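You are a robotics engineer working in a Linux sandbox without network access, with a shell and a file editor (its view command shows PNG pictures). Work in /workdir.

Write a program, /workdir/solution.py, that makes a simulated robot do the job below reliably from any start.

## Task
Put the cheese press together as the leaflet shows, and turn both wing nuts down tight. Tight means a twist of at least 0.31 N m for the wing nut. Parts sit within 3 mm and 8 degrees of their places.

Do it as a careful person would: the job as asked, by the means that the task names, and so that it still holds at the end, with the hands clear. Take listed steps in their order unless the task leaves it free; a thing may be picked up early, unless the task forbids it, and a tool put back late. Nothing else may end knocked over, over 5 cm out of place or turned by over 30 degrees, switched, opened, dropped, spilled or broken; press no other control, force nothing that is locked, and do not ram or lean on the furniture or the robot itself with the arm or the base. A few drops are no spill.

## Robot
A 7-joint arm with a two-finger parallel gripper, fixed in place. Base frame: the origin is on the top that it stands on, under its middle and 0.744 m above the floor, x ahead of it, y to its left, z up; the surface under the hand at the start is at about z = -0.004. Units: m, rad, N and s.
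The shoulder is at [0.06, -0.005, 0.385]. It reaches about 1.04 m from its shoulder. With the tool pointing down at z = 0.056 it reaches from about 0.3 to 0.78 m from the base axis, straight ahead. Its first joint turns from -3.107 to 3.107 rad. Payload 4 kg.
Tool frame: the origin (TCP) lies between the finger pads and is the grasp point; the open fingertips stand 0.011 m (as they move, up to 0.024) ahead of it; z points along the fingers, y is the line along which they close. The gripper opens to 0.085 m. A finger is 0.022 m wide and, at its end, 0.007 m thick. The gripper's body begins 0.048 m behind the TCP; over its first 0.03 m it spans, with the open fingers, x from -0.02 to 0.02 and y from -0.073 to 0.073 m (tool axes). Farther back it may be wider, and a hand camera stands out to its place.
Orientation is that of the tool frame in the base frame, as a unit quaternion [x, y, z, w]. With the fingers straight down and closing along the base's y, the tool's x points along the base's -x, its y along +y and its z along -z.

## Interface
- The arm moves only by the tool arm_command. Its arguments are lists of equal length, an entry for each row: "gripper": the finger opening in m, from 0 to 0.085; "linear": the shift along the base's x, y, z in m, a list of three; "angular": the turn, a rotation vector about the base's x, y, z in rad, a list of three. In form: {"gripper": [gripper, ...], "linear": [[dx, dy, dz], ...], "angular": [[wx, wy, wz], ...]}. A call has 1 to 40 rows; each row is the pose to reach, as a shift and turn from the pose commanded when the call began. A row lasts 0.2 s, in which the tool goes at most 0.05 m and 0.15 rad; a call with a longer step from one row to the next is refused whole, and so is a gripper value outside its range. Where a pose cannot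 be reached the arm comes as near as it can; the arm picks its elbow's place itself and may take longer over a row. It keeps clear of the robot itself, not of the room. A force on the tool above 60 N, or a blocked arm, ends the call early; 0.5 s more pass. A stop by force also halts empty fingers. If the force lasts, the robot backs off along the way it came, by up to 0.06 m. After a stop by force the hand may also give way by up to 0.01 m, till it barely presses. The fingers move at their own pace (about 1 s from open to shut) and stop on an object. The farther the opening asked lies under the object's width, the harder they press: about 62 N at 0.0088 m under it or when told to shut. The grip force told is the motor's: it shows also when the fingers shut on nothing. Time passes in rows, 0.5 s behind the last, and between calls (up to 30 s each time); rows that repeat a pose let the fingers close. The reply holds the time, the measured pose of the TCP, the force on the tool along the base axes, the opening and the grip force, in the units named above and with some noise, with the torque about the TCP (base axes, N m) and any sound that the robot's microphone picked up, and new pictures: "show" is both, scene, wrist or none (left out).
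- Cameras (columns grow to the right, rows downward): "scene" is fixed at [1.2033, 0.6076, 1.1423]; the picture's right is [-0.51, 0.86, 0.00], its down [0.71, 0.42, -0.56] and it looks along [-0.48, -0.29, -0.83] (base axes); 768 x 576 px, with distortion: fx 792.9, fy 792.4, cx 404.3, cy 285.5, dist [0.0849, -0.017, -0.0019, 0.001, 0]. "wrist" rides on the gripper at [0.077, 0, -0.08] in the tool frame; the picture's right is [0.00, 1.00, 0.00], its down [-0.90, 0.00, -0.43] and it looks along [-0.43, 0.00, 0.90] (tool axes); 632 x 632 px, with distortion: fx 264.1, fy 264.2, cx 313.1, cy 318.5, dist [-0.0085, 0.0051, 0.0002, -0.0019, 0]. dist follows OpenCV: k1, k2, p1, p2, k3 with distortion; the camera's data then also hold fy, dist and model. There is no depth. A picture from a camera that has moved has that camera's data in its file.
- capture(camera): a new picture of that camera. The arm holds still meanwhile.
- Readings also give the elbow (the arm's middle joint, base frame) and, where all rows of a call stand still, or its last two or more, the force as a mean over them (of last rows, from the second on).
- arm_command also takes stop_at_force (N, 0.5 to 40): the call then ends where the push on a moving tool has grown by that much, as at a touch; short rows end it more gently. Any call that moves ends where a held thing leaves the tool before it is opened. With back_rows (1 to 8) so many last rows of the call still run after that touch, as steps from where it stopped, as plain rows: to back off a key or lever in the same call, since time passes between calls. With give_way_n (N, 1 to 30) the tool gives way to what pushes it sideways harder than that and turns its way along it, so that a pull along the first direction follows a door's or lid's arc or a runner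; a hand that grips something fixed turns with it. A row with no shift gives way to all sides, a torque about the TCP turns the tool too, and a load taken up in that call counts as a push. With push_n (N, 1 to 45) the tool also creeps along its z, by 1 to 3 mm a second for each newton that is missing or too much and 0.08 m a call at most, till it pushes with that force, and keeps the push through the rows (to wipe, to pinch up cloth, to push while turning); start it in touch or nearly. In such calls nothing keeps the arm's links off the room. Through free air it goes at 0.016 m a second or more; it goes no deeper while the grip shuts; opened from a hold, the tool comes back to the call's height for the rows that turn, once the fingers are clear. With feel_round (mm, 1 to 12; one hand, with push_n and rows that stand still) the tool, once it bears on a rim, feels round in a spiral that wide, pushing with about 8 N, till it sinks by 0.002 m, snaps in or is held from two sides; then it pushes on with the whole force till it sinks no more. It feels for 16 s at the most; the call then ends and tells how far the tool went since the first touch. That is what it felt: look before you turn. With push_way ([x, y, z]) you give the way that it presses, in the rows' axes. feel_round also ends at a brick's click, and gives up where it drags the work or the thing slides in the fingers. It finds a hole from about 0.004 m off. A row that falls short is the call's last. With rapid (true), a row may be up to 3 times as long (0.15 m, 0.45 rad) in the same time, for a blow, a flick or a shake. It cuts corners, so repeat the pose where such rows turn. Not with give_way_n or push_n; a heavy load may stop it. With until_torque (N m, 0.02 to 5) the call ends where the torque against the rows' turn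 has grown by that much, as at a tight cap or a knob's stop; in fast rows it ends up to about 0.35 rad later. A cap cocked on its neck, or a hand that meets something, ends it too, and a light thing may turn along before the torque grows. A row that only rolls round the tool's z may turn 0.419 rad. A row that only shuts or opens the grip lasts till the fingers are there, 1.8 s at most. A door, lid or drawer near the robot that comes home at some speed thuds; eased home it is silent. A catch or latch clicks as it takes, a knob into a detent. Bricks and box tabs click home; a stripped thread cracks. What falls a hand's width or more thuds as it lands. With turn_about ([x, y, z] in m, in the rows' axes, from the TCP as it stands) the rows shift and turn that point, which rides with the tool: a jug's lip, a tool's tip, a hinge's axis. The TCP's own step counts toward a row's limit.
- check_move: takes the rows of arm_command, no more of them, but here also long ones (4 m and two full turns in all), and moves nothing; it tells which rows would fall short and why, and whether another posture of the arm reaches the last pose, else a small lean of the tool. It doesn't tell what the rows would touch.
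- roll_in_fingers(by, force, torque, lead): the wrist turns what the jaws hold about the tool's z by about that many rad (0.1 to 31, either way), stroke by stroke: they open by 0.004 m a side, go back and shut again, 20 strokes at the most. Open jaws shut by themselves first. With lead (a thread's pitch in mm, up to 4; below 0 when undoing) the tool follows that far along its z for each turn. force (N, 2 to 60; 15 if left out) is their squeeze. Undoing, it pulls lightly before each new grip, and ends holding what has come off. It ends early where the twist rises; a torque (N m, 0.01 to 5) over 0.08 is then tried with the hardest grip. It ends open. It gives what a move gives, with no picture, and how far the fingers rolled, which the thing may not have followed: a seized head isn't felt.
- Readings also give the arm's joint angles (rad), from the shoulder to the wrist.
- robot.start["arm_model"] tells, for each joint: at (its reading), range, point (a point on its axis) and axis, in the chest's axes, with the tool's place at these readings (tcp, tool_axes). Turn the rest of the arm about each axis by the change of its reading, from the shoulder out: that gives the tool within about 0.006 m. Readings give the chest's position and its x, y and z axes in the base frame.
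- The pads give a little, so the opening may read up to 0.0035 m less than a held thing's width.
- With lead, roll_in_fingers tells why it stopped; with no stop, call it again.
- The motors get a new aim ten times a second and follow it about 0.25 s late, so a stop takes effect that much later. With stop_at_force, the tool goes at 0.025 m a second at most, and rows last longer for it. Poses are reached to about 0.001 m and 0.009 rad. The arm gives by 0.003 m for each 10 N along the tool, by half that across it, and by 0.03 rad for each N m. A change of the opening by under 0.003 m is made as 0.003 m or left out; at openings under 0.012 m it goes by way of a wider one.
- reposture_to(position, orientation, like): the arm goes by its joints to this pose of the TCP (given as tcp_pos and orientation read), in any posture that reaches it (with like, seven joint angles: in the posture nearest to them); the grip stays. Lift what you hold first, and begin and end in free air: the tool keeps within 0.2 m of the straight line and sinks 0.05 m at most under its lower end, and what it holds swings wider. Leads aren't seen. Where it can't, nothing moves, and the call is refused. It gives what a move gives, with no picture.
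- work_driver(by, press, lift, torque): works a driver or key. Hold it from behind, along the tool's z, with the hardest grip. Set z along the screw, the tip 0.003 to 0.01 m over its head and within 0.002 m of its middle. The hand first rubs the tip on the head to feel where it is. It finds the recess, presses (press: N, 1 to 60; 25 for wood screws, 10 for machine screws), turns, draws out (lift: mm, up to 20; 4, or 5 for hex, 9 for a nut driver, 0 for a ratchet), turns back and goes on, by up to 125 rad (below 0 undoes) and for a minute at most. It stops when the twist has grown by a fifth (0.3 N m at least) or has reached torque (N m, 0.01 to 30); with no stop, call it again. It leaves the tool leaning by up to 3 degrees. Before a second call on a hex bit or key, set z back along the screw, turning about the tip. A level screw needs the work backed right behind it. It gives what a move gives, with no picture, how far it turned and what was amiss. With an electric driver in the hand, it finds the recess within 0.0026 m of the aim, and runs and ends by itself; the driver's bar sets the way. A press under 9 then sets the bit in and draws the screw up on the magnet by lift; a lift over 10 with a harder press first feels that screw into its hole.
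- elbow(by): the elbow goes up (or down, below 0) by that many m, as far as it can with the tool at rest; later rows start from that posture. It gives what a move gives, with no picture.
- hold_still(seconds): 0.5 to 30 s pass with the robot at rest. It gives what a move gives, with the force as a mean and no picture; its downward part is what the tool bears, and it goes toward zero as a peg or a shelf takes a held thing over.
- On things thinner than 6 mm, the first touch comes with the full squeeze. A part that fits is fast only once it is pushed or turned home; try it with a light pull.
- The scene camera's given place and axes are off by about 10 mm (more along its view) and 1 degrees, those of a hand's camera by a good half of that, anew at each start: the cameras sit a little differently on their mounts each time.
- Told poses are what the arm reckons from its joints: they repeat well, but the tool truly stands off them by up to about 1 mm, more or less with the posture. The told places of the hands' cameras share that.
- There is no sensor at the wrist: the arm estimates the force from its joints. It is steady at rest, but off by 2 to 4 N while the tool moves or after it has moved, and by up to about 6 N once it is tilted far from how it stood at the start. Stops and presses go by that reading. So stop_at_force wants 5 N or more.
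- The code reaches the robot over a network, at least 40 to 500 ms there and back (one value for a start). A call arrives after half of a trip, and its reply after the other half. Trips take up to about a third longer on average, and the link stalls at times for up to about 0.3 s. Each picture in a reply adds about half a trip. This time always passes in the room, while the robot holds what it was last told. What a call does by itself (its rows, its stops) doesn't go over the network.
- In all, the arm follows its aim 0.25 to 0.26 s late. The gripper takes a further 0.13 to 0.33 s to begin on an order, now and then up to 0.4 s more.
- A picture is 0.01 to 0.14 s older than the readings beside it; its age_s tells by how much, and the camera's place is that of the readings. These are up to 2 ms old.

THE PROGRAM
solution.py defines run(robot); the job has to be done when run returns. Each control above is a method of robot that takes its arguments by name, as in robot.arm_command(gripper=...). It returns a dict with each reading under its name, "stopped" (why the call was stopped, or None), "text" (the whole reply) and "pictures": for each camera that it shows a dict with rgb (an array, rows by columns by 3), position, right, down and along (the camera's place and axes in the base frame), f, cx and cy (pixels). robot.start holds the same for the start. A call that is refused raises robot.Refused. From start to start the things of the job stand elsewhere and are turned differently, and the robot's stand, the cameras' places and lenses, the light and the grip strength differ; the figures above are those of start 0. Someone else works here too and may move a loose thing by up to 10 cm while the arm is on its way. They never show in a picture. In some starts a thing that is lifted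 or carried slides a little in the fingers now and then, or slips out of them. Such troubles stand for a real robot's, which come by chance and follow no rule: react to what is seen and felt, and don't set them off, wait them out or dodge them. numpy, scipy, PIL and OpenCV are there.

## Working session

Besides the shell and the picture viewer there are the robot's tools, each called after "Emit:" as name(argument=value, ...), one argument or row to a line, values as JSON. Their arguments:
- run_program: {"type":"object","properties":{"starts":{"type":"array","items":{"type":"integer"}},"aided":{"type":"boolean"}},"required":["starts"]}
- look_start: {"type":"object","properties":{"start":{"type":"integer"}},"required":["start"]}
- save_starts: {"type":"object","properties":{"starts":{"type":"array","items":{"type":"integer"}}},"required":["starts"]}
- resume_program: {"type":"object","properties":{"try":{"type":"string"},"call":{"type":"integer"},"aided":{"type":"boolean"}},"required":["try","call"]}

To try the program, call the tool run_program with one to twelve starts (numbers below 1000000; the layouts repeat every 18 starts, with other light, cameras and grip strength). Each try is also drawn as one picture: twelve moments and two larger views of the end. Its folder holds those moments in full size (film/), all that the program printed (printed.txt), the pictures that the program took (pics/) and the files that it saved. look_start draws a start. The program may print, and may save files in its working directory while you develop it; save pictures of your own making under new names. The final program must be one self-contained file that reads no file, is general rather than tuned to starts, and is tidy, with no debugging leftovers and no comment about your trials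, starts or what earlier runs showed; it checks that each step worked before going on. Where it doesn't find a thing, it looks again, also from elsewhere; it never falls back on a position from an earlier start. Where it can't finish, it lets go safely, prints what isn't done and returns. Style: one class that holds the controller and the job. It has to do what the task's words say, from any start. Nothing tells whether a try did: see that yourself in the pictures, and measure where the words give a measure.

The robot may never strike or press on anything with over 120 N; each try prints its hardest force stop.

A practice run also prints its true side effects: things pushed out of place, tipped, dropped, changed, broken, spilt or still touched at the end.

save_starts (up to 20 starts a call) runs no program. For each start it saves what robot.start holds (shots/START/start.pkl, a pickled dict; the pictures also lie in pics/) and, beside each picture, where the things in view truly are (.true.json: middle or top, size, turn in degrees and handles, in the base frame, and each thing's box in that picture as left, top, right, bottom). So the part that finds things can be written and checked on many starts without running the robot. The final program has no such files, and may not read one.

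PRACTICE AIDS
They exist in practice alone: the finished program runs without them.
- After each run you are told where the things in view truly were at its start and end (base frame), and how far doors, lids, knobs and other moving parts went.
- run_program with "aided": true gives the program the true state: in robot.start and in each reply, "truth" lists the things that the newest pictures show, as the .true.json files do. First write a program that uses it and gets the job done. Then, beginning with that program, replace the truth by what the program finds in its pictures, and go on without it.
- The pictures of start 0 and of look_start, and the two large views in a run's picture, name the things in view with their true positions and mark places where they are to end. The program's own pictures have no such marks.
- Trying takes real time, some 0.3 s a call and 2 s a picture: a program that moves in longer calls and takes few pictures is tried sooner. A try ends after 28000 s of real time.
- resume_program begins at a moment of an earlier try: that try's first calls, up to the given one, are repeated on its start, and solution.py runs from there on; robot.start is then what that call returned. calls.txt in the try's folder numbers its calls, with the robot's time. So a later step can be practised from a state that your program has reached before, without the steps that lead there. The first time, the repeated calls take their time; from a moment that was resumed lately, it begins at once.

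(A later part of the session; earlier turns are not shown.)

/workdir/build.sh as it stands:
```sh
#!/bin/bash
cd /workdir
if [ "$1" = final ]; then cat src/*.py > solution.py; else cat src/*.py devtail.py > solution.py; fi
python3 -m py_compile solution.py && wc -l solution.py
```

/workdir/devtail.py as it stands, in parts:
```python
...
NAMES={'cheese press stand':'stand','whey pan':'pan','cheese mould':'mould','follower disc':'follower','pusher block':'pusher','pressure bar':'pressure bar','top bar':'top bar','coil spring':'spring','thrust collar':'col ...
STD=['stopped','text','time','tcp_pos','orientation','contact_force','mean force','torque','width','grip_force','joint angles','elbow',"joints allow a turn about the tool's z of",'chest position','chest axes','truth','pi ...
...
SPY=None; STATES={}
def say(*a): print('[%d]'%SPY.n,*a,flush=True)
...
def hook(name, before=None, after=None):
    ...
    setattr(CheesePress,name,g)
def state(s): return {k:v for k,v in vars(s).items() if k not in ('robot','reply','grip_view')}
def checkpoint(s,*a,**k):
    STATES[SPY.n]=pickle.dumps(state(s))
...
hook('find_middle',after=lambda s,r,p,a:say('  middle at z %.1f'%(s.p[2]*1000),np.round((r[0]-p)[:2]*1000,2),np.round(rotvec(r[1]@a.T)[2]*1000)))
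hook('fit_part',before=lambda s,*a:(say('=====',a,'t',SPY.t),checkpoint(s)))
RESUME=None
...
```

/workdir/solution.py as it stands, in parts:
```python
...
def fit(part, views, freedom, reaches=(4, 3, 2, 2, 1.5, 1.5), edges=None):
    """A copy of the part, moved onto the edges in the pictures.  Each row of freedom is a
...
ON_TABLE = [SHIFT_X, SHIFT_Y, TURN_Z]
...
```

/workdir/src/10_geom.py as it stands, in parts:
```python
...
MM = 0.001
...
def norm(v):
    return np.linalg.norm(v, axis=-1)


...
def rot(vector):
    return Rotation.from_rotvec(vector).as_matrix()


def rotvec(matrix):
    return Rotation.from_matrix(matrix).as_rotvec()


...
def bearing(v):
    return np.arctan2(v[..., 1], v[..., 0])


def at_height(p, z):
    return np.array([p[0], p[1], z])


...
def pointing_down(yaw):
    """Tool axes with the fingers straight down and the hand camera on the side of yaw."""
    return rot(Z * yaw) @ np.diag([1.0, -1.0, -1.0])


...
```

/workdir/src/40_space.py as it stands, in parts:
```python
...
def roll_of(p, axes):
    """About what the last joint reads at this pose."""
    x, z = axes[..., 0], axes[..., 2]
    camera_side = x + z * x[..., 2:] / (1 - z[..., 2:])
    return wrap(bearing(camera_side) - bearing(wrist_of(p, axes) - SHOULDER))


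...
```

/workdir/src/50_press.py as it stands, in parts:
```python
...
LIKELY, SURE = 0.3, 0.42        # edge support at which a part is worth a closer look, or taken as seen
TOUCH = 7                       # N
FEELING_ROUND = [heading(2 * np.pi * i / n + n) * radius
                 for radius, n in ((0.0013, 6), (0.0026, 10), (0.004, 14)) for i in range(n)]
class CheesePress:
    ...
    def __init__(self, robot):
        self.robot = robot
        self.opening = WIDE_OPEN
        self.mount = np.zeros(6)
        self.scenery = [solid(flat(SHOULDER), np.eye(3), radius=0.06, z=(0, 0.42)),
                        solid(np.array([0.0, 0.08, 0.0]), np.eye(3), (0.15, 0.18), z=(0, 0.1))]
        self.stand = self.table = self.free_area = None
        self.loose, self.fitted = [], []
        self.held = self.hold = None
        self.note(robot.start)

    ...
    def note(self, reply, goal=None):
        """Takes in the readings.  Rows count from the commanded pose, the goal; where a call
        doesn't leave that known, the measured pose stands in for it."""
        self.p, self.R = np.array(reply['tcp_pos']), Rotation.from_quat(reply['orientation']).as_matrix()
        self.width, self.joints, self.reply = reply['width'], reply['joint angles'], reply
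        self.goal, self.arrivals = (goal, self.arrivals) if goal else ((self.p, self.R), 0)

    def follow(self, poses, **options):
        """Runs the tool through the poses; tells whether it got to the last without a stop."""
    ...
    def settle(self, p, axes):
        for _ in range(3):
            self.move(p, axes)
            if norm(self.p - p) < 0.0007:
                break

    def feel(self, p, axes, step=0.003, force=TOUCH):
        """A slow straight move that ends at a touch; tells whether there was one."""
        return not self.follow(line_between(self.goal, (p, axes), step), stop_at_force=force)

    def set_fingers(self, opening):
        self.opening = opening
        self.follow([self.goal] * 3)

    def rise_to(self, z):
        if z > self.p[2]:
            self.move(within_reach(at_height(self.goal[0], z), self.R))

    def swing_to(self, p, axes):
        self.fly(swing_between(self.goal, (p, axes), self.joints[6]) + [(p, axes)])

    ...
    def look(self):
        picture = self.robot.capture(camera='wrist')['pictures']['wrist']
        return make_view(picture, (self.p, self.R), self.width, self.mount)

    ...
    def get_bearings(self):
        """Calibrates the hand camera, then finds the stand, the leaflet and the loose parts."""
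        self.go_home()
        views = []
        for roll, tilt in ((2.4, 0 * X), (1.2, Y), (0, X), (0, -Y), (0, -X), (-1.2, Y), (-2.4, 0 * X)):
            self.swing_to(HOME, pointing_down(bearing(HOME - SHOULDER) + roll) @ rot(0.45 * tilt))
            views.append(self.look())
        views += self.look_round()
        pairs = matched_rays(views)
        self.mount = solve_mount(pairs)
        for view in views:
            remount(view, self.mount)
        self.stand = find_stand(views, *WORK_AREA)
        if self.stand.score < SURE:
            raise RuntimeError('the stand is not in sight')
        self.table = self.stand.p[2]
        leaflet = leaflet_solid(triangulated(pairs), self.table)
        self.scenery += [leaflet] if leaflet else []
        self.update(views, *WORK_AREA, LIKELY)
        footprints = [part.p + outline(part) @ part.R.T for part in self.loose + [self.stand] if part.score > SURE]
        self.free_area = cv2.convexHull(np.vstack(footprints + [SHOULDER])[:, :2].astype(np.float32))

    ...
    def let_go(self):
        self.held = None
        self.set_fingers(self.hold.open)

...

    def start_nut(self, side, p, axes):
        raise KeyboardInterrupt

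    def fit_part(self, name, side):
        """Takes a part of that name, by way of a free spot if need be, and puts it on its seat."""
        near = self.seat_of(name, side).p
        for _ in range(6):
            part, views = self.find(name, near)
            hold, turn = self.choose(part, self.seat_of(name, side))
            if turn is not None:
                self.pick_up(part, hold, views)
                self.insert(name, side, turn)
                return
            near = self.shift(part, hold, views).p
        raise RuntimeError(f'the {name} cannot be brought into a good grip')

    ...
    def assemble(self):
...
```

Emit:
resume_program(
  try="016_start10",
  call=414,
  aided=true,
)

```text
start 10: the program ran to its end; ended at 955 s after 67 calls; force stops 0; side effects: cheese press nut1 is still touched; picture: runs/018_start10/film.png
truly, at the start (base frame, m): cheese press stand middle [0.397, 0.02, 0.098], turned -175.0 degrees; whey pan middle [0.591, 0.083, 0.007], turned -175.0 degrees; cheese mould middle [0.602, -0.045, 0.031], turned 4.0 degrees; follower disc middle [0.722, -0.025, 0.022], turned -175.0 degrees; pusher block middle [0.7, 0.069, 0.04], turned -94.0 degrees; pressure bar middle [0.818, 0.108, 0.006], turned -83.0 degrees; top bar middle [0.748, -0.129, 0.002], turned 2.0 degrees; coil spring middle [0.529, -0.13, 0.016], turned -27.0 degrees; thrust collar middle [0.765, 0.063, 0.002], turned 66.0 degrees; coil spring middle [0.797, -0.046, 0.016], turned -109.0 degrees; thrust collar middle [0.591, 0.083, 0.005], turned 95.0 degrees; wing nut middle [0.698, -0.087, 0.009], turned 5.0 degrees; wing nut middle [0.71, 0.146, 0.004], turned 120.0 degrees; cheese press leaflet middle [0.407, -0.28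, 0.126], turned -174.0 degrees
truly, at the end (base frame, m): cheese press stand middle [0.397, 0.02, 0.098], turned -175.0 degrees; whey pan middle [0.397, 0.02, 0.036], turned -169.0 degrees; cheese mould middle [0.396, 0.019, 0.065], turned -6.0 degrees; follower disc middle [0.396, 0.019, 0.059], turned -169.0 degrees; pusher block middle [0.396, 0.019, 0.085], turned -134.0 degrees; pressure bar middle [0.397, 0.019, 0.127], turned -175.0 degrees; top bar middle [0.397, 0.02, 0.179], turned 5.0 degrees; coil spring middle [0.486, 0.028, 0.149], turned 9.0 degrees; thrust collar middle [0.307, 0.011, 0.194], turned 72.0 degrees; coil spring middle [0.307, 0.011, 0.161], turned 152.0 degrees; thrust collar middle [0.486, 0.028, 0.182], turned 52.0 degrees; wing nut middle [0.698, -0.087, 0.009], turned 5.0 degrees; wing nut middle [0.486, 0.028, 0.198], turned -171.0 degrees; cheese press leaflet middle [0.407, -0.28, 0.126], turned -174.0 degrees
0.07] w 0.044 j7 0.199  {} [('top', [0.397, 0.02, 0.177], 6.0, 0), ('nut', [0.486, 0.028, 0.207], -72.0, 0)]
[421] turn [-0.3  0.4  3.3] F [-1.1, 0.3, 2.0] T [0.06, -0.18, -0.12] w 0.044 j7 -0.796  {} 
[423] turn [-0.7  0.5  2.8] F [0.8, 1.1, 1.9] T [-0.13, -0.05, -0.09] w 0.044 j7 -1.784  {} [('top', [0.397, 0.02, 0.177], 6.0, 0), ('nut', [0.486, 0.028, 0.206], 150.0, 0)]
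[425] pull [-0.7  0.5  2.8] F [1.85, 1.16, -3.55] T [-0.11, -0.05, -0.1] w 0.044 j7 -1.782  {} [('top', [0.397, 0.02, 0.177], 6.0, 0), ('nut', [0.486, 0.028, 0.206], 150.0, 0)]
[426] back [-0.7  0.5  2.8] F [0.59, 1.07, -1.7] T [-0.12, -0.04, -0.07] w 0.044 j7 -1.782  {} 
[428] open [0.1 0.3 3.2] F [-0.43, 1.0, 1.21] T [-0.06, -0.29, -0.14] w 0.054 j7 -1.784  {} [('top', [0.397, 0.02, 0.177], 6.0, 0), ('nut', [0.486, 0.028, 0.206], 150.0, 0)]
[432] stroke 0 [0.  0.4 2.1] F [-1.9, 0.4, 0.3] T [-0.01, -0.3, 0.01] w 0.0436 j7 -2.405  {} 
[436] stroke 1 [0.2 0.4 1.1] F [1.3, 0.6, 3.0] T [-0.03, 0.04, -0.03] w 0.0436 j7 -2.524  {} 
[440] stroke 2 [0.2 0.4 0.5] F [-2.5, 1.5, 4.4] T [-0.14, -0.54, -0.01] w 0.0436 j7 -2.641  {} 
[445] stroke 3 [ 0.1  0.3 -0.2] F [-1.4, 1.0, 3.6] T [-0.01, -0.3, -0.25] w 0.0436 j7 -2.717  {} [('top', [0.397, 0.02, 0.177], 6.0, 0), ('nut', [0.486, 0.028, 0.204], 150.0, 0)]
[449] stroke 4 [ 0.4  0.4 -2.1] F [2.5, 2.8, 2.2] T [-0.1, -0.33, -0.09] w 0.0436 j7 -2.8  {} 
[453] stroke 5 [ 0.1  0.1 -3.5] F [-2.0, 0.2, 3.3] T [0.06, -0.43, -0.21] w 0.0436 j7 -2.688  {} 
[457] stroke 6 [ 0.  -0.1 -5. ] F [-0.8, 2.1, 4.9] T [-0.37, -0.26, -0.02] w 0.0436 j7 -2.775  {} 
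[462] stroke 7 [ 0.   0.1 -5.9] F [-0.4, 0.7, 1.9] T [0.26, -0.34, -0.1] w 0.0436 j7 -2.667  {} [('top', [0.397, 0.02, 0.178], 6.0, 1), ('nut', [0.486, 0.028, 0.201], 149.0, 0)]
[466] stroke 8 [ 0.2  0.2 -7.2] F [-2.1, 0.5, 0.3] T [-0.07, -0.55, -0.14] w 0.0436 j7 -2.779  {} 
[470] stroke 9 [ 0.3  0.5 -7.9] F [1.9, 2.0, 3.8] T [0.08, -0.42, -0.03] w 0.0436 j7 -2.663  {} 
[474] stroke 10 [ 0.3 -0.2 -9.6] F [-1.8, 2.3, 0.9] T [-0.14, -0.46, -0.04] w 0.0436 j7 -2.751  {} 
[479] stroke 11 [  0.1   1.8 -10.7] F [0.1, 3.4, 2.6] T [0.0, -0.15, -0.13] w 0.044 j7 -2.231 stopped in row 10: the torque grew by the amount asked; the  {} [('top', [0.397, 0.02, 0.179], 5.0, 4), ('nut', [0.486, 0.028, 0.198], -171.0, 0)]
[481] rest [  0.1   1.7 -10.7] F [0.08, 3.52, 2.43] T [0.01, -0.12, -0.12] w 0.044 j7 -2.231  {} [('top', [0.397, 0.02, 0.179], 5.0, 4), ('nut', [0.486, 0.028, 0.198], -171.0, 0)]
[481] end t 954.5 real 369
```

```bash
cd /workdir && python3 - <<'E'
s=open('src/50_press.py').read()
old=s[s.index("    def start_nut(self"):s.index("    def fit_part(self")]
new='''    def roll(self, angle, step=0.4, along_thread=True, **options):
        """Turns the hand about the vertical; tells whether it got through without a stop."""
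        (p, axes), n = self.goal, int(np.ceil(abs(angle) / step))
        lead = Z * PITCH * self.stand.scale * MM / (2 * np.pi) * along_thread
        return self.follow([(p + lead * a, rot(Z * a) @ axes) for a in angle * np.arange(1, n + 1) / n], **options)

    def nudge(self, shift):
        self.follow([(self.goal[0] + shift, self.goal[1])] * 2)

    def start_nut(self, side, p, axes):
        """Sets the held nut on its rod and turns it under a light push, till it withstands a light pull."""
        above, angle = self.p[2], roll_of(p, axes) + np.pi / 2
        for shift in [0] + FEELING_ROUND[:16]:
            self.settle(at_height(p + shift, above), axes)
            self.feel(p + shift - Z * 0.003, axes, step=0.001)
            self.follow([(at_height(p + shift, self.p[2] - 0.0012), axes)])
            self.roll(-angle, step=0.3)
            z = self.p[2]
            self.nudge(Z * 0.0032)
            is_on = self.p[2] - z < 0.0008
            self.nudge(Z * -0.0015)
            if is_on:
                self.nuts[side] = self.goal
                return
            self.roll(angle, step=0.3)
        raise RuntimeError("the nut doesn't take on its thread")

'''
s=s.replace(old,new)
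s=s.replace("TOUCH = 7 ","PITCH = 1.6                     # mm\nTOUCH = 7 ")
s=s.replace("self.loose, self.fitted = [], []","self.loose, self.fitted, self.nuts, self.stand_views = [], [], {}, []")
s=s.replace('''            raise RuntimeError('the stand is not in sight')
        self.stand = seen
''','''            raise RuntimeError('the stand is not in sight')
        if norm(seen.p - self.stand.p) + 0.09 * norm(rotvec(seen.R @ self.stand.R.T)) > 0.003:
            self.stand, self.stand_views = seen, []
        self.stand_views = self.stand_views[-3:] + views
        self.stand = fit(self.stand, self.stand_views, ON_TABLE)
''')
open('src/50_press.py','w').write(s)
d=open('devtail.py').read()
d=d.replace("('robot','reply','grip_view')","('robot','reply','grip_view','stand_views')")
d=d.replace("hook('fit_part'","hook('nudge',after=lambda s,r,d:say('  nudge',d[2]*1000,np.round(s.p*1000,1),s.reply.get('mean force')))\nhook('fit_part'")
open('devtail.py','w').write(d)
E
cat > devopts.py <<'E'
RESUME=('016_start10',414)
def main(job):
    job.stand.p[:2]=[0.3968,0.0192]; job.stand.R=rot(Z*np.radians(5.55))
    p=np.array([0.4864,0.0276,0.2195]); axes=pointing_down(bearing(job.goal[1][:,0]))
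    job.start_nut(1,p,axes); job.let_go(); job.fitted.append(('nut',1)); job.rise_to(0.26)
    job.assemble()
    def show(t,pic=False):
        r=job.reply; x=''
        if pic:
            job.look(); x=[(NAMES[o['name']][:3],o['centre'],o['yaw'],o['tilt']) for o in SPY.truth if o['name'] in('wing nut','top bar') and o['centre'][2]>0.1]
        say(t,np.round((job.p)*1000,1),'F',r.get('mean force',r['contact_force']),'T',r['torque'],'w',r['width'],'j7',job.joints[6],'t',r['time'],(r['stopped'] or '')[:20],x)
    done=set()
    for rnd in range(7):
        for side in (-1,1):
            if side in done: continue
            p,axes=job.nuts[side]; axes=rot(Z*np.pi)@axes
            job.swing_to(at_height(p,job.p[2]),axes); job.feel(p,axes,step=0.005)
            for i in range(4):
                if i: job.roll(np.pi,along_thread=False)
                job.set_fingers(job.hold.shut); checkpoint(job)
                ok=job.roll(-np.pi,0.3,until_torque=0.25); show('side %d stroke %d'%(side,rnd*4+i),i==3 or not ok)
                job.nuts[side]=job.goal
                job.set_fingers(job.hold.open)
                if not ok: done.add(side); break
            job.rise_to(0.26)
E
./build.sh
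```

```text
1379 solution.py
```

Emit:
resume_program(
  try="016_start10",
  call=414,
  aided=true,
)

```text
start 10: the program ran to its end; ended at 1030 s after 110 calls; force stops 0; side effects: none; picture: runs/019_start10/film.png
truly, at the start (base frame, m): cheese press stand middle [0.397, 0.02, 0.098], turned -175.0 degrees; whey pan middle [0.591, 0.083, 0.007], turned -175.0 degrees; cheese mould middle [0.602, -0.045, 0.031], turned 4.0 degrees; follower disc middle [0.722, -0.025, 0.022], turned -175.0 degrees; pusher block middle [0.7, 0.069, 0.04], turned -94.0 degrees; pressure bar middle [0.818, 0.108, 0.006], turned -83.0 degrees; top bar middle [0.748, -0.129, 0.002], turned 2.0 degrees; coil spring middle [0.529, -0.13, 0.016], turned -27.0 degrees; thrust collar middle [0.765, 0.063, 0.002], turned 66.0 degrees; coil spring middle [0.797, -0.046, 0.016], turned -109.0 degrees; thrust collar middle [0.591, 0.083, 0.005], turned 95.0 degrees; wing nut middle [0.698, -0.087, 0.009], turned 5.0 degrees; wing nut middle [0.71, 0.146, 0.004], turned 120.0 degrees; cheese press leaflet middle [0.407, -0.28, 0.126], turned -174.0 degrees
truly, at the end (base frame, m): cheese press stand middle [0.397, 0.019, 0.098], turned -174.0 degrees; whey pan middle [0.397, 0.02, 0.036], turned -168.0 degrees; cheese mould middle [0.397, 0.019, 0.064], turned -6.0 degrees; follower disc middle [0.397, 0.019, 0.059], turned -169.0 degrees; pusher block middle [0.397, 0.019, 0.084], turned -134.0 degrees; pressure bar middle [0.396, 0.019, 0.126], turned -174.0 degrees; top bar middle [0.396, 0.019, 0.177], turned 6.0 degrees; coil spring middle [0.486, 0.028, 0.154], turned 9.0 degrees; thrust collar middle [0.306, 0.01, 0.185], turned 71.0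 degrees; coil spring middle [0.306, 0.01, 0.152], turned 152.0 degrees; thrust collar middle [0.486, 0.028, 0.187], turned 56.0 degrees; wing nut middle [0.307, 0.01, 0.2], turned -154.0 degrees; wing nut middle [0.486, 0.028, 0.203], turned -52.0 degrees; cheese press leaflet middle [0.407, -0.28, 0.126], turned -174.0 degrees
 [-0.49  0.2  -0.6   2.36  0.2   0.62  2.45]
[445]   nudge 3.2 [306.   11.1 221.5] None
[446]   nudge -1.5 [306.   11.  221.5] None
[452] side -1 stroke 0 [305.8  11.2 221.4] F [-8.8, 2.2, 3.1] T [0.18, -0.46, -0.11] w 0.044 j7 -0.372 t 856.0  
[456] side -1 stroke 1 [306.5   9.6 221.5] F [-0.7, -0.3, 2.0] T [-0.11, 0.07, -0.24] w 0.044 j7 -1.363 t 866.9  
[460] side -1 stroke 2 [306.6   9.5 220.9] F [-3.7, 0.6, 4.7] T [0.0, -0.45, -0.08] w 0.044 j7 -1.569 t 877.0  
[465] side -1 stroke 3 [306.7   9.5 219.7] F [-3.7, -2.5, 0.2] T [0.22, -0.31, -0.12] w 0.044 j7 -1.587 t 887.3  [('top', [0.397, 0.019, 0.177], 6.0, 0), ('nut', [0.307, 0.01, 0.204], 0.0, 0), ('nut', [0.486, 0.028, 0.207], -177.0, 0)]
[471] side 1 stroke 0 [485.8  27.9 222.3] F [-4.8, -1.5, 2.8] T [0.38, -0.69, -0.09] w 0.044 j7 -1.084 t 905.3  
[475] side 1 stroke 1 [485.7  27.8 221.4] F [-1.9, 0.1, 2.4] T [0.0, -0.26, -0.13] w 0.044 j7 -1.189 t 916.7  
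[479] side 1 stroke 2 [485.6  28.  220.6] F [-2.4, 4.5, 1.6] T [-0.27, -0.4, -0.09] w 0.044 j7 -1.211 t 926.7  
[484] side 1 stroke 3 [485.8  27.9 220.2] F [-4.2, 0.7, 4.1] T [0.03, -0.37, -0.08] w 0.044 j7 -1.213 t 936.4  [('top', [0.397, 0.019, 0.177], 6.0, 0), ('nut', [0.307, 0.01, 0.204], 1.0, 0), ('nut', [0.486, 0.028, 0.204], -178.0, 0)]
[490] side -1 stroke 4 [306.   10.2 218.1] F [-2.9, 0.6, 2.4] T [-0.06, 0.04, 0.01] w 0.044 j7 -0.665 t 954.2  
[494] side -1 stroke 5 [306.7   9.9 218.1] F [-3.1, -0.7, 1.9] T [0.14, -0.44, -0.06] w 0.044 j7 -1.442 t 964.5  
[498] side -1 stroke 6 [306.6  10.  217.3] F [-2.9, -2.3, -0.4] T [0.08, -0.27, 0.01] w 0.044 j7 -1.6 t 974.5  
[503] side -1 stroke 7 [306.7   9.5 216.7] F [-2.2, -1.7, 2.5] T [0.09, -0.1, -0.04] w 0.044 j7 -1.621 t 985.6  [('top', [0.397, 0.019, 0.177], 6.0, 1), ('nut', [0.307, 0.01, 0.201], -2.0, 0), ('nut', [0.486, 0.028, 0.204], -178.0, 0)]
[510] side 1 stroke 4 [485.6  28.  219.4] F [-1.2, 4.2, 2.9] T [-0.06, -0.1, 0.0] w 0.044 j7 -1.183 t 1004.5  
[515] side 1 stroke 5 [486.1  27.8 219.6] F [0.0, 0.2, 2.4] T [0.06, -0.17, -0.09] w 0.044 j7 0.283 t 1013.5 stopped in row 4: th [('top', [0.397, 0.019, 0.177], 6.0, 1), ('nut', [0.307, 0.01, 0.201], -2.0, 0), ('nut', [0.486, 0.028, 0.203], -52.0, 0)]
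[522] side -1 stroke 8 [306.7  10.4 215.7] F [-0.8, 1.0, 3.9] T [-0.06, -0.06, -0.12] w 0.044 j7 -1.075 t 1027.0 stopped in row 11: t [('top', [0.396, 0.019, 0.177], 6.0, 1), ('nut', [0.307, 0.01, 0.2], -154.0, 0), ('nut', [0.486, 0.028, 0.203], -52.0, 0)]
[524] end t 1030.3 real 388
```

```bash
cd /workdir && cat > devopts.py <<'E'
RESUME=('019_start10',522)
def main(job):
    def show(t,pic=False):
        r=job.reply; x=''
        if pic:
            job.look(); x=[(NAMES[o['name']][:3],o['centre'][2],o['yaw'],o['tilt']) for o in SPY.truth if o['name'] in('wing nut','top bar') and o['centre'][2]>0.1]
        say(t,np.round((job.p)*1000,1),'F',r.get('mean force',r['contact_force']),'Tz',r['torque'][2],'w',r['width'],'q3,7',job.joints[2],job.joints[6],'t',r['time'],(r['stopped'] or '')[:18],{k:v for k,v in r.items() if k not in STD and not k.startswith('stopped')} or '',x)
    job.set_fingers(job.hold.open)
    for by in (1.5,1.64):
        if by==1.5: job.roll(np.pi,along_thread=False); show('back')
        job.note(job.robot.roll_in_fingers(by=by,lead=1.6,torque=0.4)); show('rif',True); print(job.reply['text'][:200])
    job.nuts[-1]=job.goal
    job.rise_to(0.26)
    done=set()
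    for rnd in range(4):
        for side in (1,-1):
            if side in done: continue
            p,axes=job.nuts[side]
            if roll_of(p,axes)<-0.7: axes=rot(Z*np.pi)@axes
            job.swing_to(at_height(p,job.p[2]),axes); job.feel(p,axes,step=0.005)
            for i in range(5):
                if i: job.roll(np.pi,along_thread=False)
                job.set_fingers(job.hold.shut); checkpoint(job)
                ok=job.roll(-roll_of(*job.goal)-np.pi/2,0.3,until_torque=0.45); job.nuts[side]=job.goal; show('side %d'%(side),i==4 or not ok)
                job.set_fingers(job.hold.open)
                if not ok: done.add(side); break
            job.rise_to(0.26)
E
./build.sh
```

```text
1379 solution.py
```

Emit:
resume_program(
  try="019_start10",
  call=522,
  aided=true,
)

```text
start 10: the program ran to its end; ended at 1108 s after 32 calls; force stops 0; side effects: none; picture: runs/020_start10/film.png
truly, at the start (base frame, m): cheese press stand middle [0.397, 0.02, 0.098], turned -175.0 degrees; whey pan middle [0.591, 0.083, 0.007], turned -175.0 degrees; cheese mould middle [0.602, -0.045, 0.031], turned 4.0 degrees; follower disc middle [0.722, -0.025, 0.022], turned -175.0 degrees; pusher block middle [0.7, 0.069, 0.04], turned -94.0 degrees; pressure bar middle [0.818, 0.108, 0.006], turned -83.0 degrees; top bar middle [0.748, -0.129, 0.002], turned 2.0 degrees; coil spring middle [0.529, -0.13, 0.016], turned -27.0 degrees; thrust collar middle [0.765, 0.063, 0.002], turned 66.0 degrees; coil spring middle [0.797, -0.046, 0.016], turned -109.0 degrees; thrust collar middle [0.591, 0.083, 0.005], turned 95.0 degrees; wing nut middle [0.698, -0.087, 0.009], turned 5.0 degrees; wing nut middle [0.71, 0.146, 0.004],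 turned 120.0 degrees; cheese press leaflet middle [0.407, -0.28, 0.126], turned -174.0 degrees
truly, at the end (base frame, m): cheese press stand middle [0.396, 0.02, 0.098], turned -174.0 degrees; whey pan middle [0.396, 0.02, 0.036], turned -168.0 degrees; cheese mould middle [0.396, 0.02, 0.064], turned -6.0 degrees; follower disc middle [0.396, 0.019, 0.058], turned -169.0 degrees; pusher block middle [0.396, 0.019, 0.084], turned -133.0 degrees; pressure bar middle [0.396, 0.019, 0.125], turned -174.0 degrees; top bar middle [0.396, 0.02, 0.176], turned 6.0 degrees; coil spring middle [0.485, 0.03, 0.153], turned 9.0 degrees; thrust collar middle [0.306, 0.01, 0.185], turned 72.0 degrees; coil spring middle [0.306, 0.01, 0.152], turned 153.0 degrees; thrust collar middle [0.486, 0.03, 0.186], turned 56.0 degrees; wing nut middle [0.306, 0.01, 0.2], turned -146.0 degrees; wing nut middle [0.485, 0.03, 0.201], turned -47.0 degrees; cheese press leaflet middle [0.407, -0.28, 0.126], turned -174.0 degrees
[524] back [306.7  10.9 215.4] F [0.4, 2.3, 0.9] Tz -0.04 w 0.0544 q3,7 -1.515 0.756 t 1031.8   
[525]    ! STOP the twist at the wrist rose to the torque asked for
[526] rif [307.   11.  215.6] F [0.58, 2.96, 0.67] Tz -0.18 w 0.0636 q3,7 -1.475 0.654 t 1044.8 the twist at the w {'fingers rolled': 0.035, 'strokes': 2} [('top', 0.177, 6.0, 1), ('nut', 0.2, -156.0, 0), ('nut', 0.203, -52.0, 0)]
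time: 1044.8
tcp_pos: [0.307, 0.011, 0.2156]
orientation: [0.607, 0.794, -0.004, 0.0]
contact_force: [0.7, 2.8, 0.6]
mean force: [0.58, 2.96, 0.67]
torque: [-0.26, 0.05, -0.18]
width: 0.0636
grip_forc
[527]    ! STOP the twist at the wrist rose to the torque asked for
[528] rif [307.   11.9 215.9] F [-0.54, 2.33, 0.23] Tz 0.0 w 0.0632 q3,7 -1.442 0.572 t 1058.3 the twist at the w {'fingers rolled': 0.035, 'strokes': 2} [('top', 0.177, 6.0, 1), ('nut', 0.2, -156.0, 0), ('nut', 0.203, -52.0, 0)]
time: 1058.3
tcp_pos: [0.307, 0.0119, 0.2159]
orientation: [0.653, 0.757, -0.004, 0.0]
contact_force: [-0.5, 2.1, 0.2]
mean force: [-0.54, 2.33, 0.23]
torque: [-0.14, -0.19, 0.0]
width: 0.0632
grip_fo
[534] side 1 [485.6  28.7 218.6] F [-0.5, 1.9, 2.4] Tz 0.08 w 0.044 q3,7 0.592 -1.19 t 1070.2   
[538] side 1 [485.7  27.7 218. ] F [-2.0, 1.9, 2.3] Tz 0.02 w 0.044 q3,7 0.614 -1.166 t 1080.1   
[543] side 1 [486.3  28.  218. ] F [-0.4, -0.2, 0.8] Tz -0.17 w 0.0436 q3,7 -0.375 0.187 t 1089.7 stopped in row 6:   [('top', 0.176, 6.0, 0), ('nut', 0.2, -155.0, 0), ('nut', 0.201, -49.0, 0)]
[551] side -1 [309.3  14.  216.9] F [4.4, 2.9, 2.2] Tz -0.23 w 0.032 q3,7 -0.66 1.168 t 1103.4 stopped in row 2:   [('top', 0.176, 6.0, 0), ('nut', 0.2, -146.0, 0), ('nut', 0.201, -47.0, 0)]
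[554] end t 1107.5 real 136
```

```bash
cd /workdir && cat > devopts.py <<'E'
RESUME=('020_start10',543)
def main(job):
    def show(t,pic=False):
        r=job.reply; x=''
        if pic:
            job.look(); x=[(NAMES[o['name']][:3],o['centre'][2],o['yaw']) for o in SPY.truth if o['name'] in('wing nut','top bar','cheese press stand') and o['centre'][2]>0.05]
        say(t,'yaw %.1f goal %.1f'%(np.degrees(bearing(job.R[:,0])),np.degrees(bearing(job.goal[1][:,0]))),np.round((job.p)*1000,1),'Tz',r['torque'][2],'w',r['width'],(r['stopped'] or '')[:18],{k:v for k,v in r.items() if k not in STD and not k.startswith('stopped')} or '',x)
    print(job.reply.get('text','')[-300:])
    show('start')
    for T in (0.15,0.25,0.35,0.45):
        for i in range(2):
            job.roll(-0.2,0.01,until_torque=T); show('until %.2f'%T,i==1)
    print(job.reply['stopped'])
    for i in range(8):
        job.roll(-0.02,0.01); show('step',i%4==3)
    job.follow([job.goal]*5); show('still')
    for i in range(6):
        job.roll(-0.1,0.02); show('step',i%2==1)
E
./build.sh
```

```text
1379 solution.py
```

Emit:
resume_program(
  try="020_start10",
  call=543,
  aided=true,
)

```text
start 10: the program ran to its end; ended at 1129 s after 32 calls; force stops 0; side effects: none; picture: runs/021_start10/film.png
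truly, at the start (base frame, m): cheese press stand middle [0.397, 0.02, 0.098], turned -175.0 degrees; whey pan middle [0.591, 0.083, 0.007], turned -175.0 degrees; cheese mould middle [0.602, -0.045, 0.031], turned 4.0 degrees; follower disc middle [0.722, -0.025, 0.022], turned -175.0 degrees; pusher block middle [0.7, 0.069, 0.04], turned -94.0 degrees; pressure bar middle [0.818, 0.108, 0.006], turned -83.0 degrees; top bar middle [0.748, -0.129, 0.002], turned 2.0 degrees; coil spring middle [0.529, -0.13, 0.016], turned -27.0 degrees; thrust collar middle [0.765, 0.063, 0.002], turned 66.0 degrees; coil spring middle [0.797, -0.046, 0.016], turned -109.0 degrees; thrust collar middle [0.591, 0.083, 0.005], turned 95.0 degrees; wing nut middle [0.698, -0.087, 0.009], turned 5.0 degrees; wing nut middle [0.71, 0.146, 0.004], turned 120.0 degrees; cheese press leaflet middle [0.407, -0.28, 0.126], turned -174.0 degrees
truly, at the end (base frame, m): cheese press stand middle [0.397, 0.019, 0.098], turned -174.0 degrees; whey pan middle [0.397, 0.02, 0.036], turned -169.0 degrees; cheese mould middle [0.397, 0.019, 0.064], turned -6.0 degrees; follower disc middle [0.397, 0.019, 0.058], turned -169.0 degrees; pusher block middle [0.397, 0.019, 0.084], turned -134.0 degrees; pressure bar middle [0.397, 0.019, 0.125], turned -174.0 degrees; top bar middle [0.397, 0.019, 0.176], turned 6.0 degrees; coil spring middle [0.486, 0.028, 0.153], turned 9.0 degrees; thrust collar middle [0.307, 0.01, 0.185], turned 71.0 degrees; coil spring middle [0.307, 0.01, 0.152], turned 153.0 degrees; thrust collar middle [0.487, 0.028, 0.186], turned 56.0 degrees; wing nut middle [0.307, 0.01, 0.2], turned -155.0 degrees; wing nut middle [0.486, 0.028, 0.201], turned -55.0 degrees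; cheese press leaflet middle [0.407, -0.28, 0.126], turned -174.0 degrees
[('sta', 0.098, -174.0), ('top', 0.176, 6.0), ('nut', 0.201, -60.0)]
[547] until 0.25 yaw 16.3 goal 16.3 [486.1  28.  217.9] Tz 0.08 w 0.0436 stopped in row 4:   
[549] until 0.25 yaw 16.3 goal 16.3 [486.1  27.9 217.9] Tz 0.05 w 0.0436 stopped in row 3:   [('sta', 0.098, -174.0), ('top', 0.176, 6.0), ('nut', 0.201, -61.0)]
[550] until 0.35 yaw 16.3 goal 16.3 [486.1  27.9 217.9] Tz 0.05 w 0.0436 stopped in row 3:   
[552] until 0.35 yaw 16.2 goal 16.2 [486.1  27.9 217.9] Tz 0.04 w 0.0436 stopped in row 3:   [('sta', 0.098, -174.0), ('top', 0.176, 6.0), ('nut', 0.201, -61.0)]
[553] until 0.45 yaw 16.2 goal 16.2 [486.1  27.9 217.9] Tz 0.08 w 0.0436 stopped in row 4:   
[555] until 0.45 yaw 16.2 goal 16.2 [486.1  27.9 217.9] Tz 0.08 w 0.0436 stopped in row 4:   [('sta', 0.098, -174.0), ('top', 0.176, 6.0), ('nut', 0.201, -61.0)]
stopped in row 4: the torque grew by the amount asked; the commanded pose is now the measured one
[556] step yaw 16.1 goal 15.1 [486.1  27.9 217.9] Tz 0.51 w 0.0436   
[557] step yaw 15.7 goal 13.9 [486.1  27.9 217.9] Tz 0.95 w 0.0436   
[558] step yaw 14.2 goal 12.8 [486.1  27.9 217.9] Tz 0.85 w 0.0432   
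[560] step yaw 13.0 goal 11.6 [485.9  27.9 217.9] Tz 0.74 w 0.0432   [('sta', 0.098, -174.0), ('top', 0.176, 6.0), ('nut', 0.201, -61.0)]
[561] step yaw 11.8 goal 10.5 [485.7  27.8 217.9] Tz 0.66 w 0.0428   
[562] step yaw 10.4 goal 9.3 [485.5  27.8 218. ] Tz 0.6 w 0.0424   
[563] step yaw 9.1 goal 8.2 [485.6  27.8 218. ] Tz 0.54 w 0.0424   
[565] step yaw 7.9 goal 7.0 [485.6  27.8 218. ] Tz 0.48 w 0.042   [('sta', 0.098, -174.0), ('top', 0.176, 6.0), ('nut', 0.201, -61.0)]
[566] still yaw 7.8 goal 7.0 [485.6  27.8 218. ] Tz 0.47 w 0.042   
[567] step yaw 1.7 goal 1.3 [485.3  27.8 218. ] Tz 0.13 w 0.0404   
[568]    ! STOP stopped in row 5: the held thing left the tool; the commanded pose is now the measured one
[569] step yaw -4.8 goal -4.8 [487.   26.1 217.5] Tz -0.11 w 0.0332 stopped in row 5:   [('sta', 0.098, -174.0), ('top', 0.176, 6.0), ('nut', 0.201, -55.0)]
[570] step yaw -10.3 goal -10.5 [486.7  25.9 218.2] Tz -0.03 w 0.0328   
[572] step yaw -16.3 goal -16.3 [487.   26.1 217.7] Tz -0.1 w 0.0328   [('sta', 0.098, -174.0), ('top', 0.176, 6.0), ('nut', 0.201, -55.0)]
[573] step yaw -21.8 goal -22.0 [487.   26.1 217.7] Tz -0.19 w 0.0328   
[575] step yaw -27.5 goal -27.7 [486.8  25.9 217.6] Tz -0.06 w 0.0328   [('sta', 0.098, -174.0), ('top', 0.176, 6.0), ('nut', 0.2, -155.0), ('nut', 0.201, -55.0)]
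[575] end t 1128.7 real 91
```

```bash
cd /workdir && head -8 runs/021_start10/printed.txt | cut -c1-260
```

```text
taken
[543] start yaw 28.3 goal 28.2 [486.2  28.  218. ] Tz -0.15 w 0.0436  {'arm_model': {'at': [0.39985, 0.54873, 0.83514, 1.48196, -0.41609, 1.29329, -2.66512], 'range': [[-3.05433, 3.05433], [-2.19911, 2.19911], [-3.05433, 3.05433], [0.03491, 2.53073], [-3.05433
[544] until 0.15 yaw 26.3 goal 26.3 [486.2  28.  218. ] Tz -0.02 w 0.0436 stopped in row 5:   
[546] until 0.15 yaw 16.9 goal 16.9 [486.1  27.9 217.9] Tz 0.07 w 0.0436 stopped in row 18:  [('sta', 0.098, -174.0), ('top', 0.176, 6.0), ('nut', 0.201, -60.0)]
[547] until 0.25 yaw 16.3 goal 16.3 [486.1  28.  217.9] Tz 0.08 w 0.0436 stopped in row 4:   
[549] until 0.25 yaw 16.3 goal 16.3 [486.1  27.9 217.9] Tz 0.05 w 0.0436 stopped in row 3:   [('sta', 0.098, -174.0), ('top', 0.176, 6.0), ('nut', 0.201, -61.0)]
[550] until 0.35 yaw 16.3 goal 16.3 [486.1  27.9 217.9] Tz 0.05 w 0.0436 stopped in row 3:   
[552] until 0.35 yaw 16.2 goal 16.2 [486.1  27.9 217.9] Tz 0.04 w 0.0436 stopped in row 3:   [('sta', 0.098, -174.0), ('top', 0.176, 6.0), ('nut', 0.201, -61.0)]
```

```bash
cd /workdir && grep -il heard runs/*/dev_calls.txt runs/*/printed.txt; grep -E '^(51[0-4]|52[01])' runs/019_start10/dev_calls.txt | cut -c1-200;  cat > devopts.py <<'E'
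RESUME=('019_start10',515)
def main(job):
    def show(t,pic=False):
        r=job.reply; x=''
        if pic:
            job.look(); x=[(NAMES[o['name']][:3],o['centre'][2],o['yaw']) for o in SPY.truth if o['name'] in('wing nut','top bar') and o['centre'][2]>0.05]
        say(t,'yaw %.1f goal %.1f'%(np.degrees(bearing(job.R[:,0])),np.degrees(bearing(job.goal[1][:,0]))),np.round((job.p)*1000,1),'Tz',r['torque'][2],'w',r['width'],(r['stopped'] or '')[:18],r.get('heard',''),x)
    show('start')
    job.set_fingers(job.hold.open); job.roll(np.radians(38)-bearing(job.R[:,0]),along_thread=False); job.set_fingers(job.hold.shut); show('regrip',1)
    for i in range(5):
        job.roll(-0.4,0.02,until_torque=0.3); show('until',True)
E
./build.sh
```

```text
runs/007_start10/printed.txt
510 arm_command 11 {'until_torque': 0.25} t 1004.5 [0.4856, 0.028, 0.2194] F [-1.2, 4.2, 2.9] T [-0.06, -0.1, 0.0] w 0.044 60.7 q [ 0.47  0.55  0.58  1.87 -0.41  0.83 -1.18]  
511 arm_command 3 {} t 1006.2 [0.4866, 0.0275, 0.2197] F [-0.92, 2.73, 1.4] T [-0.15, -0.2, -0.07] w 0.0544 0.0 q [ 0.46  0.56  0.58  1.86 -0.4   0.84 -1.18]  
512 arm_command 8 {} t 1009.2 [0.4871, 0.0274, 0.2201] F [1.0, 1.6, -0.1] T [-0.13, -0.02, -0.2] w 0.0544 0.0 q [-0.66  0.9  -1.25  1.82  0.95  1.16  0.72]  
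513 arm_command 3 {} t 1011.8 [0.4867, 0.0275, 0.2201] F [1.28, 1.83, 1.57] T [-0.12, 0.08, -0.22] w 0.044 74.7 q [-0.65  0.9  -1.24  1.82  0.95  1.16  0.72]  
514 arm_command 11 {'until_torque': 0.25} t 1013.5 [0.4861, 0.0278, 0.2196] F [0.0, 0.2, 2.4] T [0.06, -0.17, -0.09] w 0.044 75.6 q [-0.3   0.57 -0.52  1.84  0.38  0.82  0.28] stopped in row 4: the to
520 arm_command 3 {} t 1023.5 [0.307, 0.0101, 0.2161] F [-0.44, 1.11, 4.03] T [-0.13, -0.02, 0.07] w 0.044 60.8 q [-0.63  0.31 -0.8   2.38  0.41  0.59  1.12]  
521 arm_command 11 {'until_torque': 0.25} t 1027.0 [0.3067, 0.0104, 0.2157] F [-0.8, 1.0, 3.9] T [-0.06, -0.06, -0.12] w 0.044 61.2 q [ 0.26  0.21  0.27  2.41 -0.11  0.53 -1.08] stopped in row 11: the
1379 solution.py
```

Emit:
resume_program(
  try="019_start10",
  call=515,
  aided=true,
)

```text
start 10: the program ran to its end; ended at 1045 s after 14 calls; force stops 0; side effects: cheese press nut1 is still touched; picture: runs/022_start10/film.png
truly, at the start (base frame, m): cheese press stand middle [0.397, 0.02, 0.098], turned -175.0 degrees; whey pan middle [0.591, 0.083, 0.007], turned -175.0 degrees; cheese mould middle [0.602, -0.045, 0.031], turned 4.0 degrees; follower disc middle [0.722, -0.025, 0.022], turned -175.0 degrees; pusher block middle [0.7, 0.069, 0.04], turned -94.0 degrees; pressure bar middle [0.818, 0.108, 0.006], turned -83.0 degrees; top bar middle [0.748, -0.129, 0.002], turned 2.0 degrees; coil spring middle [0.529, -0.13, 0.016], turned -27.0 degrees; thrust collar middle [0.765, 0.063, 0.002], turned 66.0 degrees; coil spring middle [0.797, -0.046, 0.016], turned -109.0 degrees; thrust collar middle [0.591, 0.083, 0.005], turned 95.0 degrees; wing nut middle [0.698, -0.087, 0.009], turned 5.0 degrees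; wing nut middle [0.71, 0.146, 0.004], turned 120.0 degrees; cheese press leaflet middle [0.407, -0.28, 0.126], turned -174.0 degrees
truly, at the end (base frame, m): cheese press stand middle [0.397, 0.019, 0.098], turned -174.0 degrees; whey pan middle [0.397, 0.02, 0.036], turned -168.0 degrees; cheese mould middle [0.397, 0.019, 0.064], turned -6.0 degrees; follower disc middle [0.397, 0.019, 0.059], turned -169.0 degrees; pusher block middle [0.397, 0.019, 0.085], turned -134.0 degrees; pressure bar middle [0.397, 0.018, 0.126], turned -174.0 degrees; top bar middle [0.397, 0.019, 0.177], turned 6.0 degrees; coil spring middle [0.486, 0.027, 0.154], turned 9.0 degrees; thrust collar middle [0.307, 0.01, 0.185], turned 71.0 degrees; coil spring middle [0.307, 0.01, 0.153], turned 152.0 degrees; thrust collar middle [0.486, 0.027, 0.187], turned 56.0 degrees; wing nut middle [0.307, 0.01, 0.201], turned -2.0 degrees; wing nut middle [0.486, 0.028, 0.202], turned -167.0 degrees; cheese press leaflet middle [0.407, -0.28, 0.126], turned -174.0 degrees
[515] start yaw 39.8 goal 39.8 [486.   27.8 219.7] Tz -0.09 w 0.044   
[519] regrip yaw 38.3 goal 38.0 [485.9  27.8 219.8] Tz -0.11 w 0.044   [('top', 0.177, 6.0), ('nut', 0.201, -2.0), ('nut', 0.203, -52.0)]
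[521] until yaw 15.5 goal 15.1 [485.8  27.9 219.7] Tz -0.06 w 0.044   [('top', 0.177, 6.0), ('nut', 0.201, -2.0), ('nut', 0.203, -75.0)]
[523] until yaw -7.5 goal -7.8 [485.8  28.  219.6] Tz 0.04 w 0.044   [('top', 0.177, 6.0), ('nut', 0.201, -2.0), ('nut', 0.203, -98.0)]
[525] until yaw -30.6 goal -30.8 [485.8  28.1 219.5] Tz -0.05 w 0.044   [('top', 0.177, 6.0), ('nut', 0.201, -2.0), ('nut', 0.203, -121.0)]
[527] until yaw -53.2 goal -53.7 [485.8  28.2 219.3] Tz -0.06 w 0.044   [('top', 0.177, 6.0), ('nut', 0.201, -2.0), ('nut', 0.202, -144.0)]
[529] until yaw -76.0 goal -76.6 [485.9  28.3 219.2] Tz -0.1 w 0.044   [('top', 0.177, 6.0), ('nut', 0.201, -2.0), ('nut', 0.202, -167.0)]
[529] end t 1044.7 real 100
```

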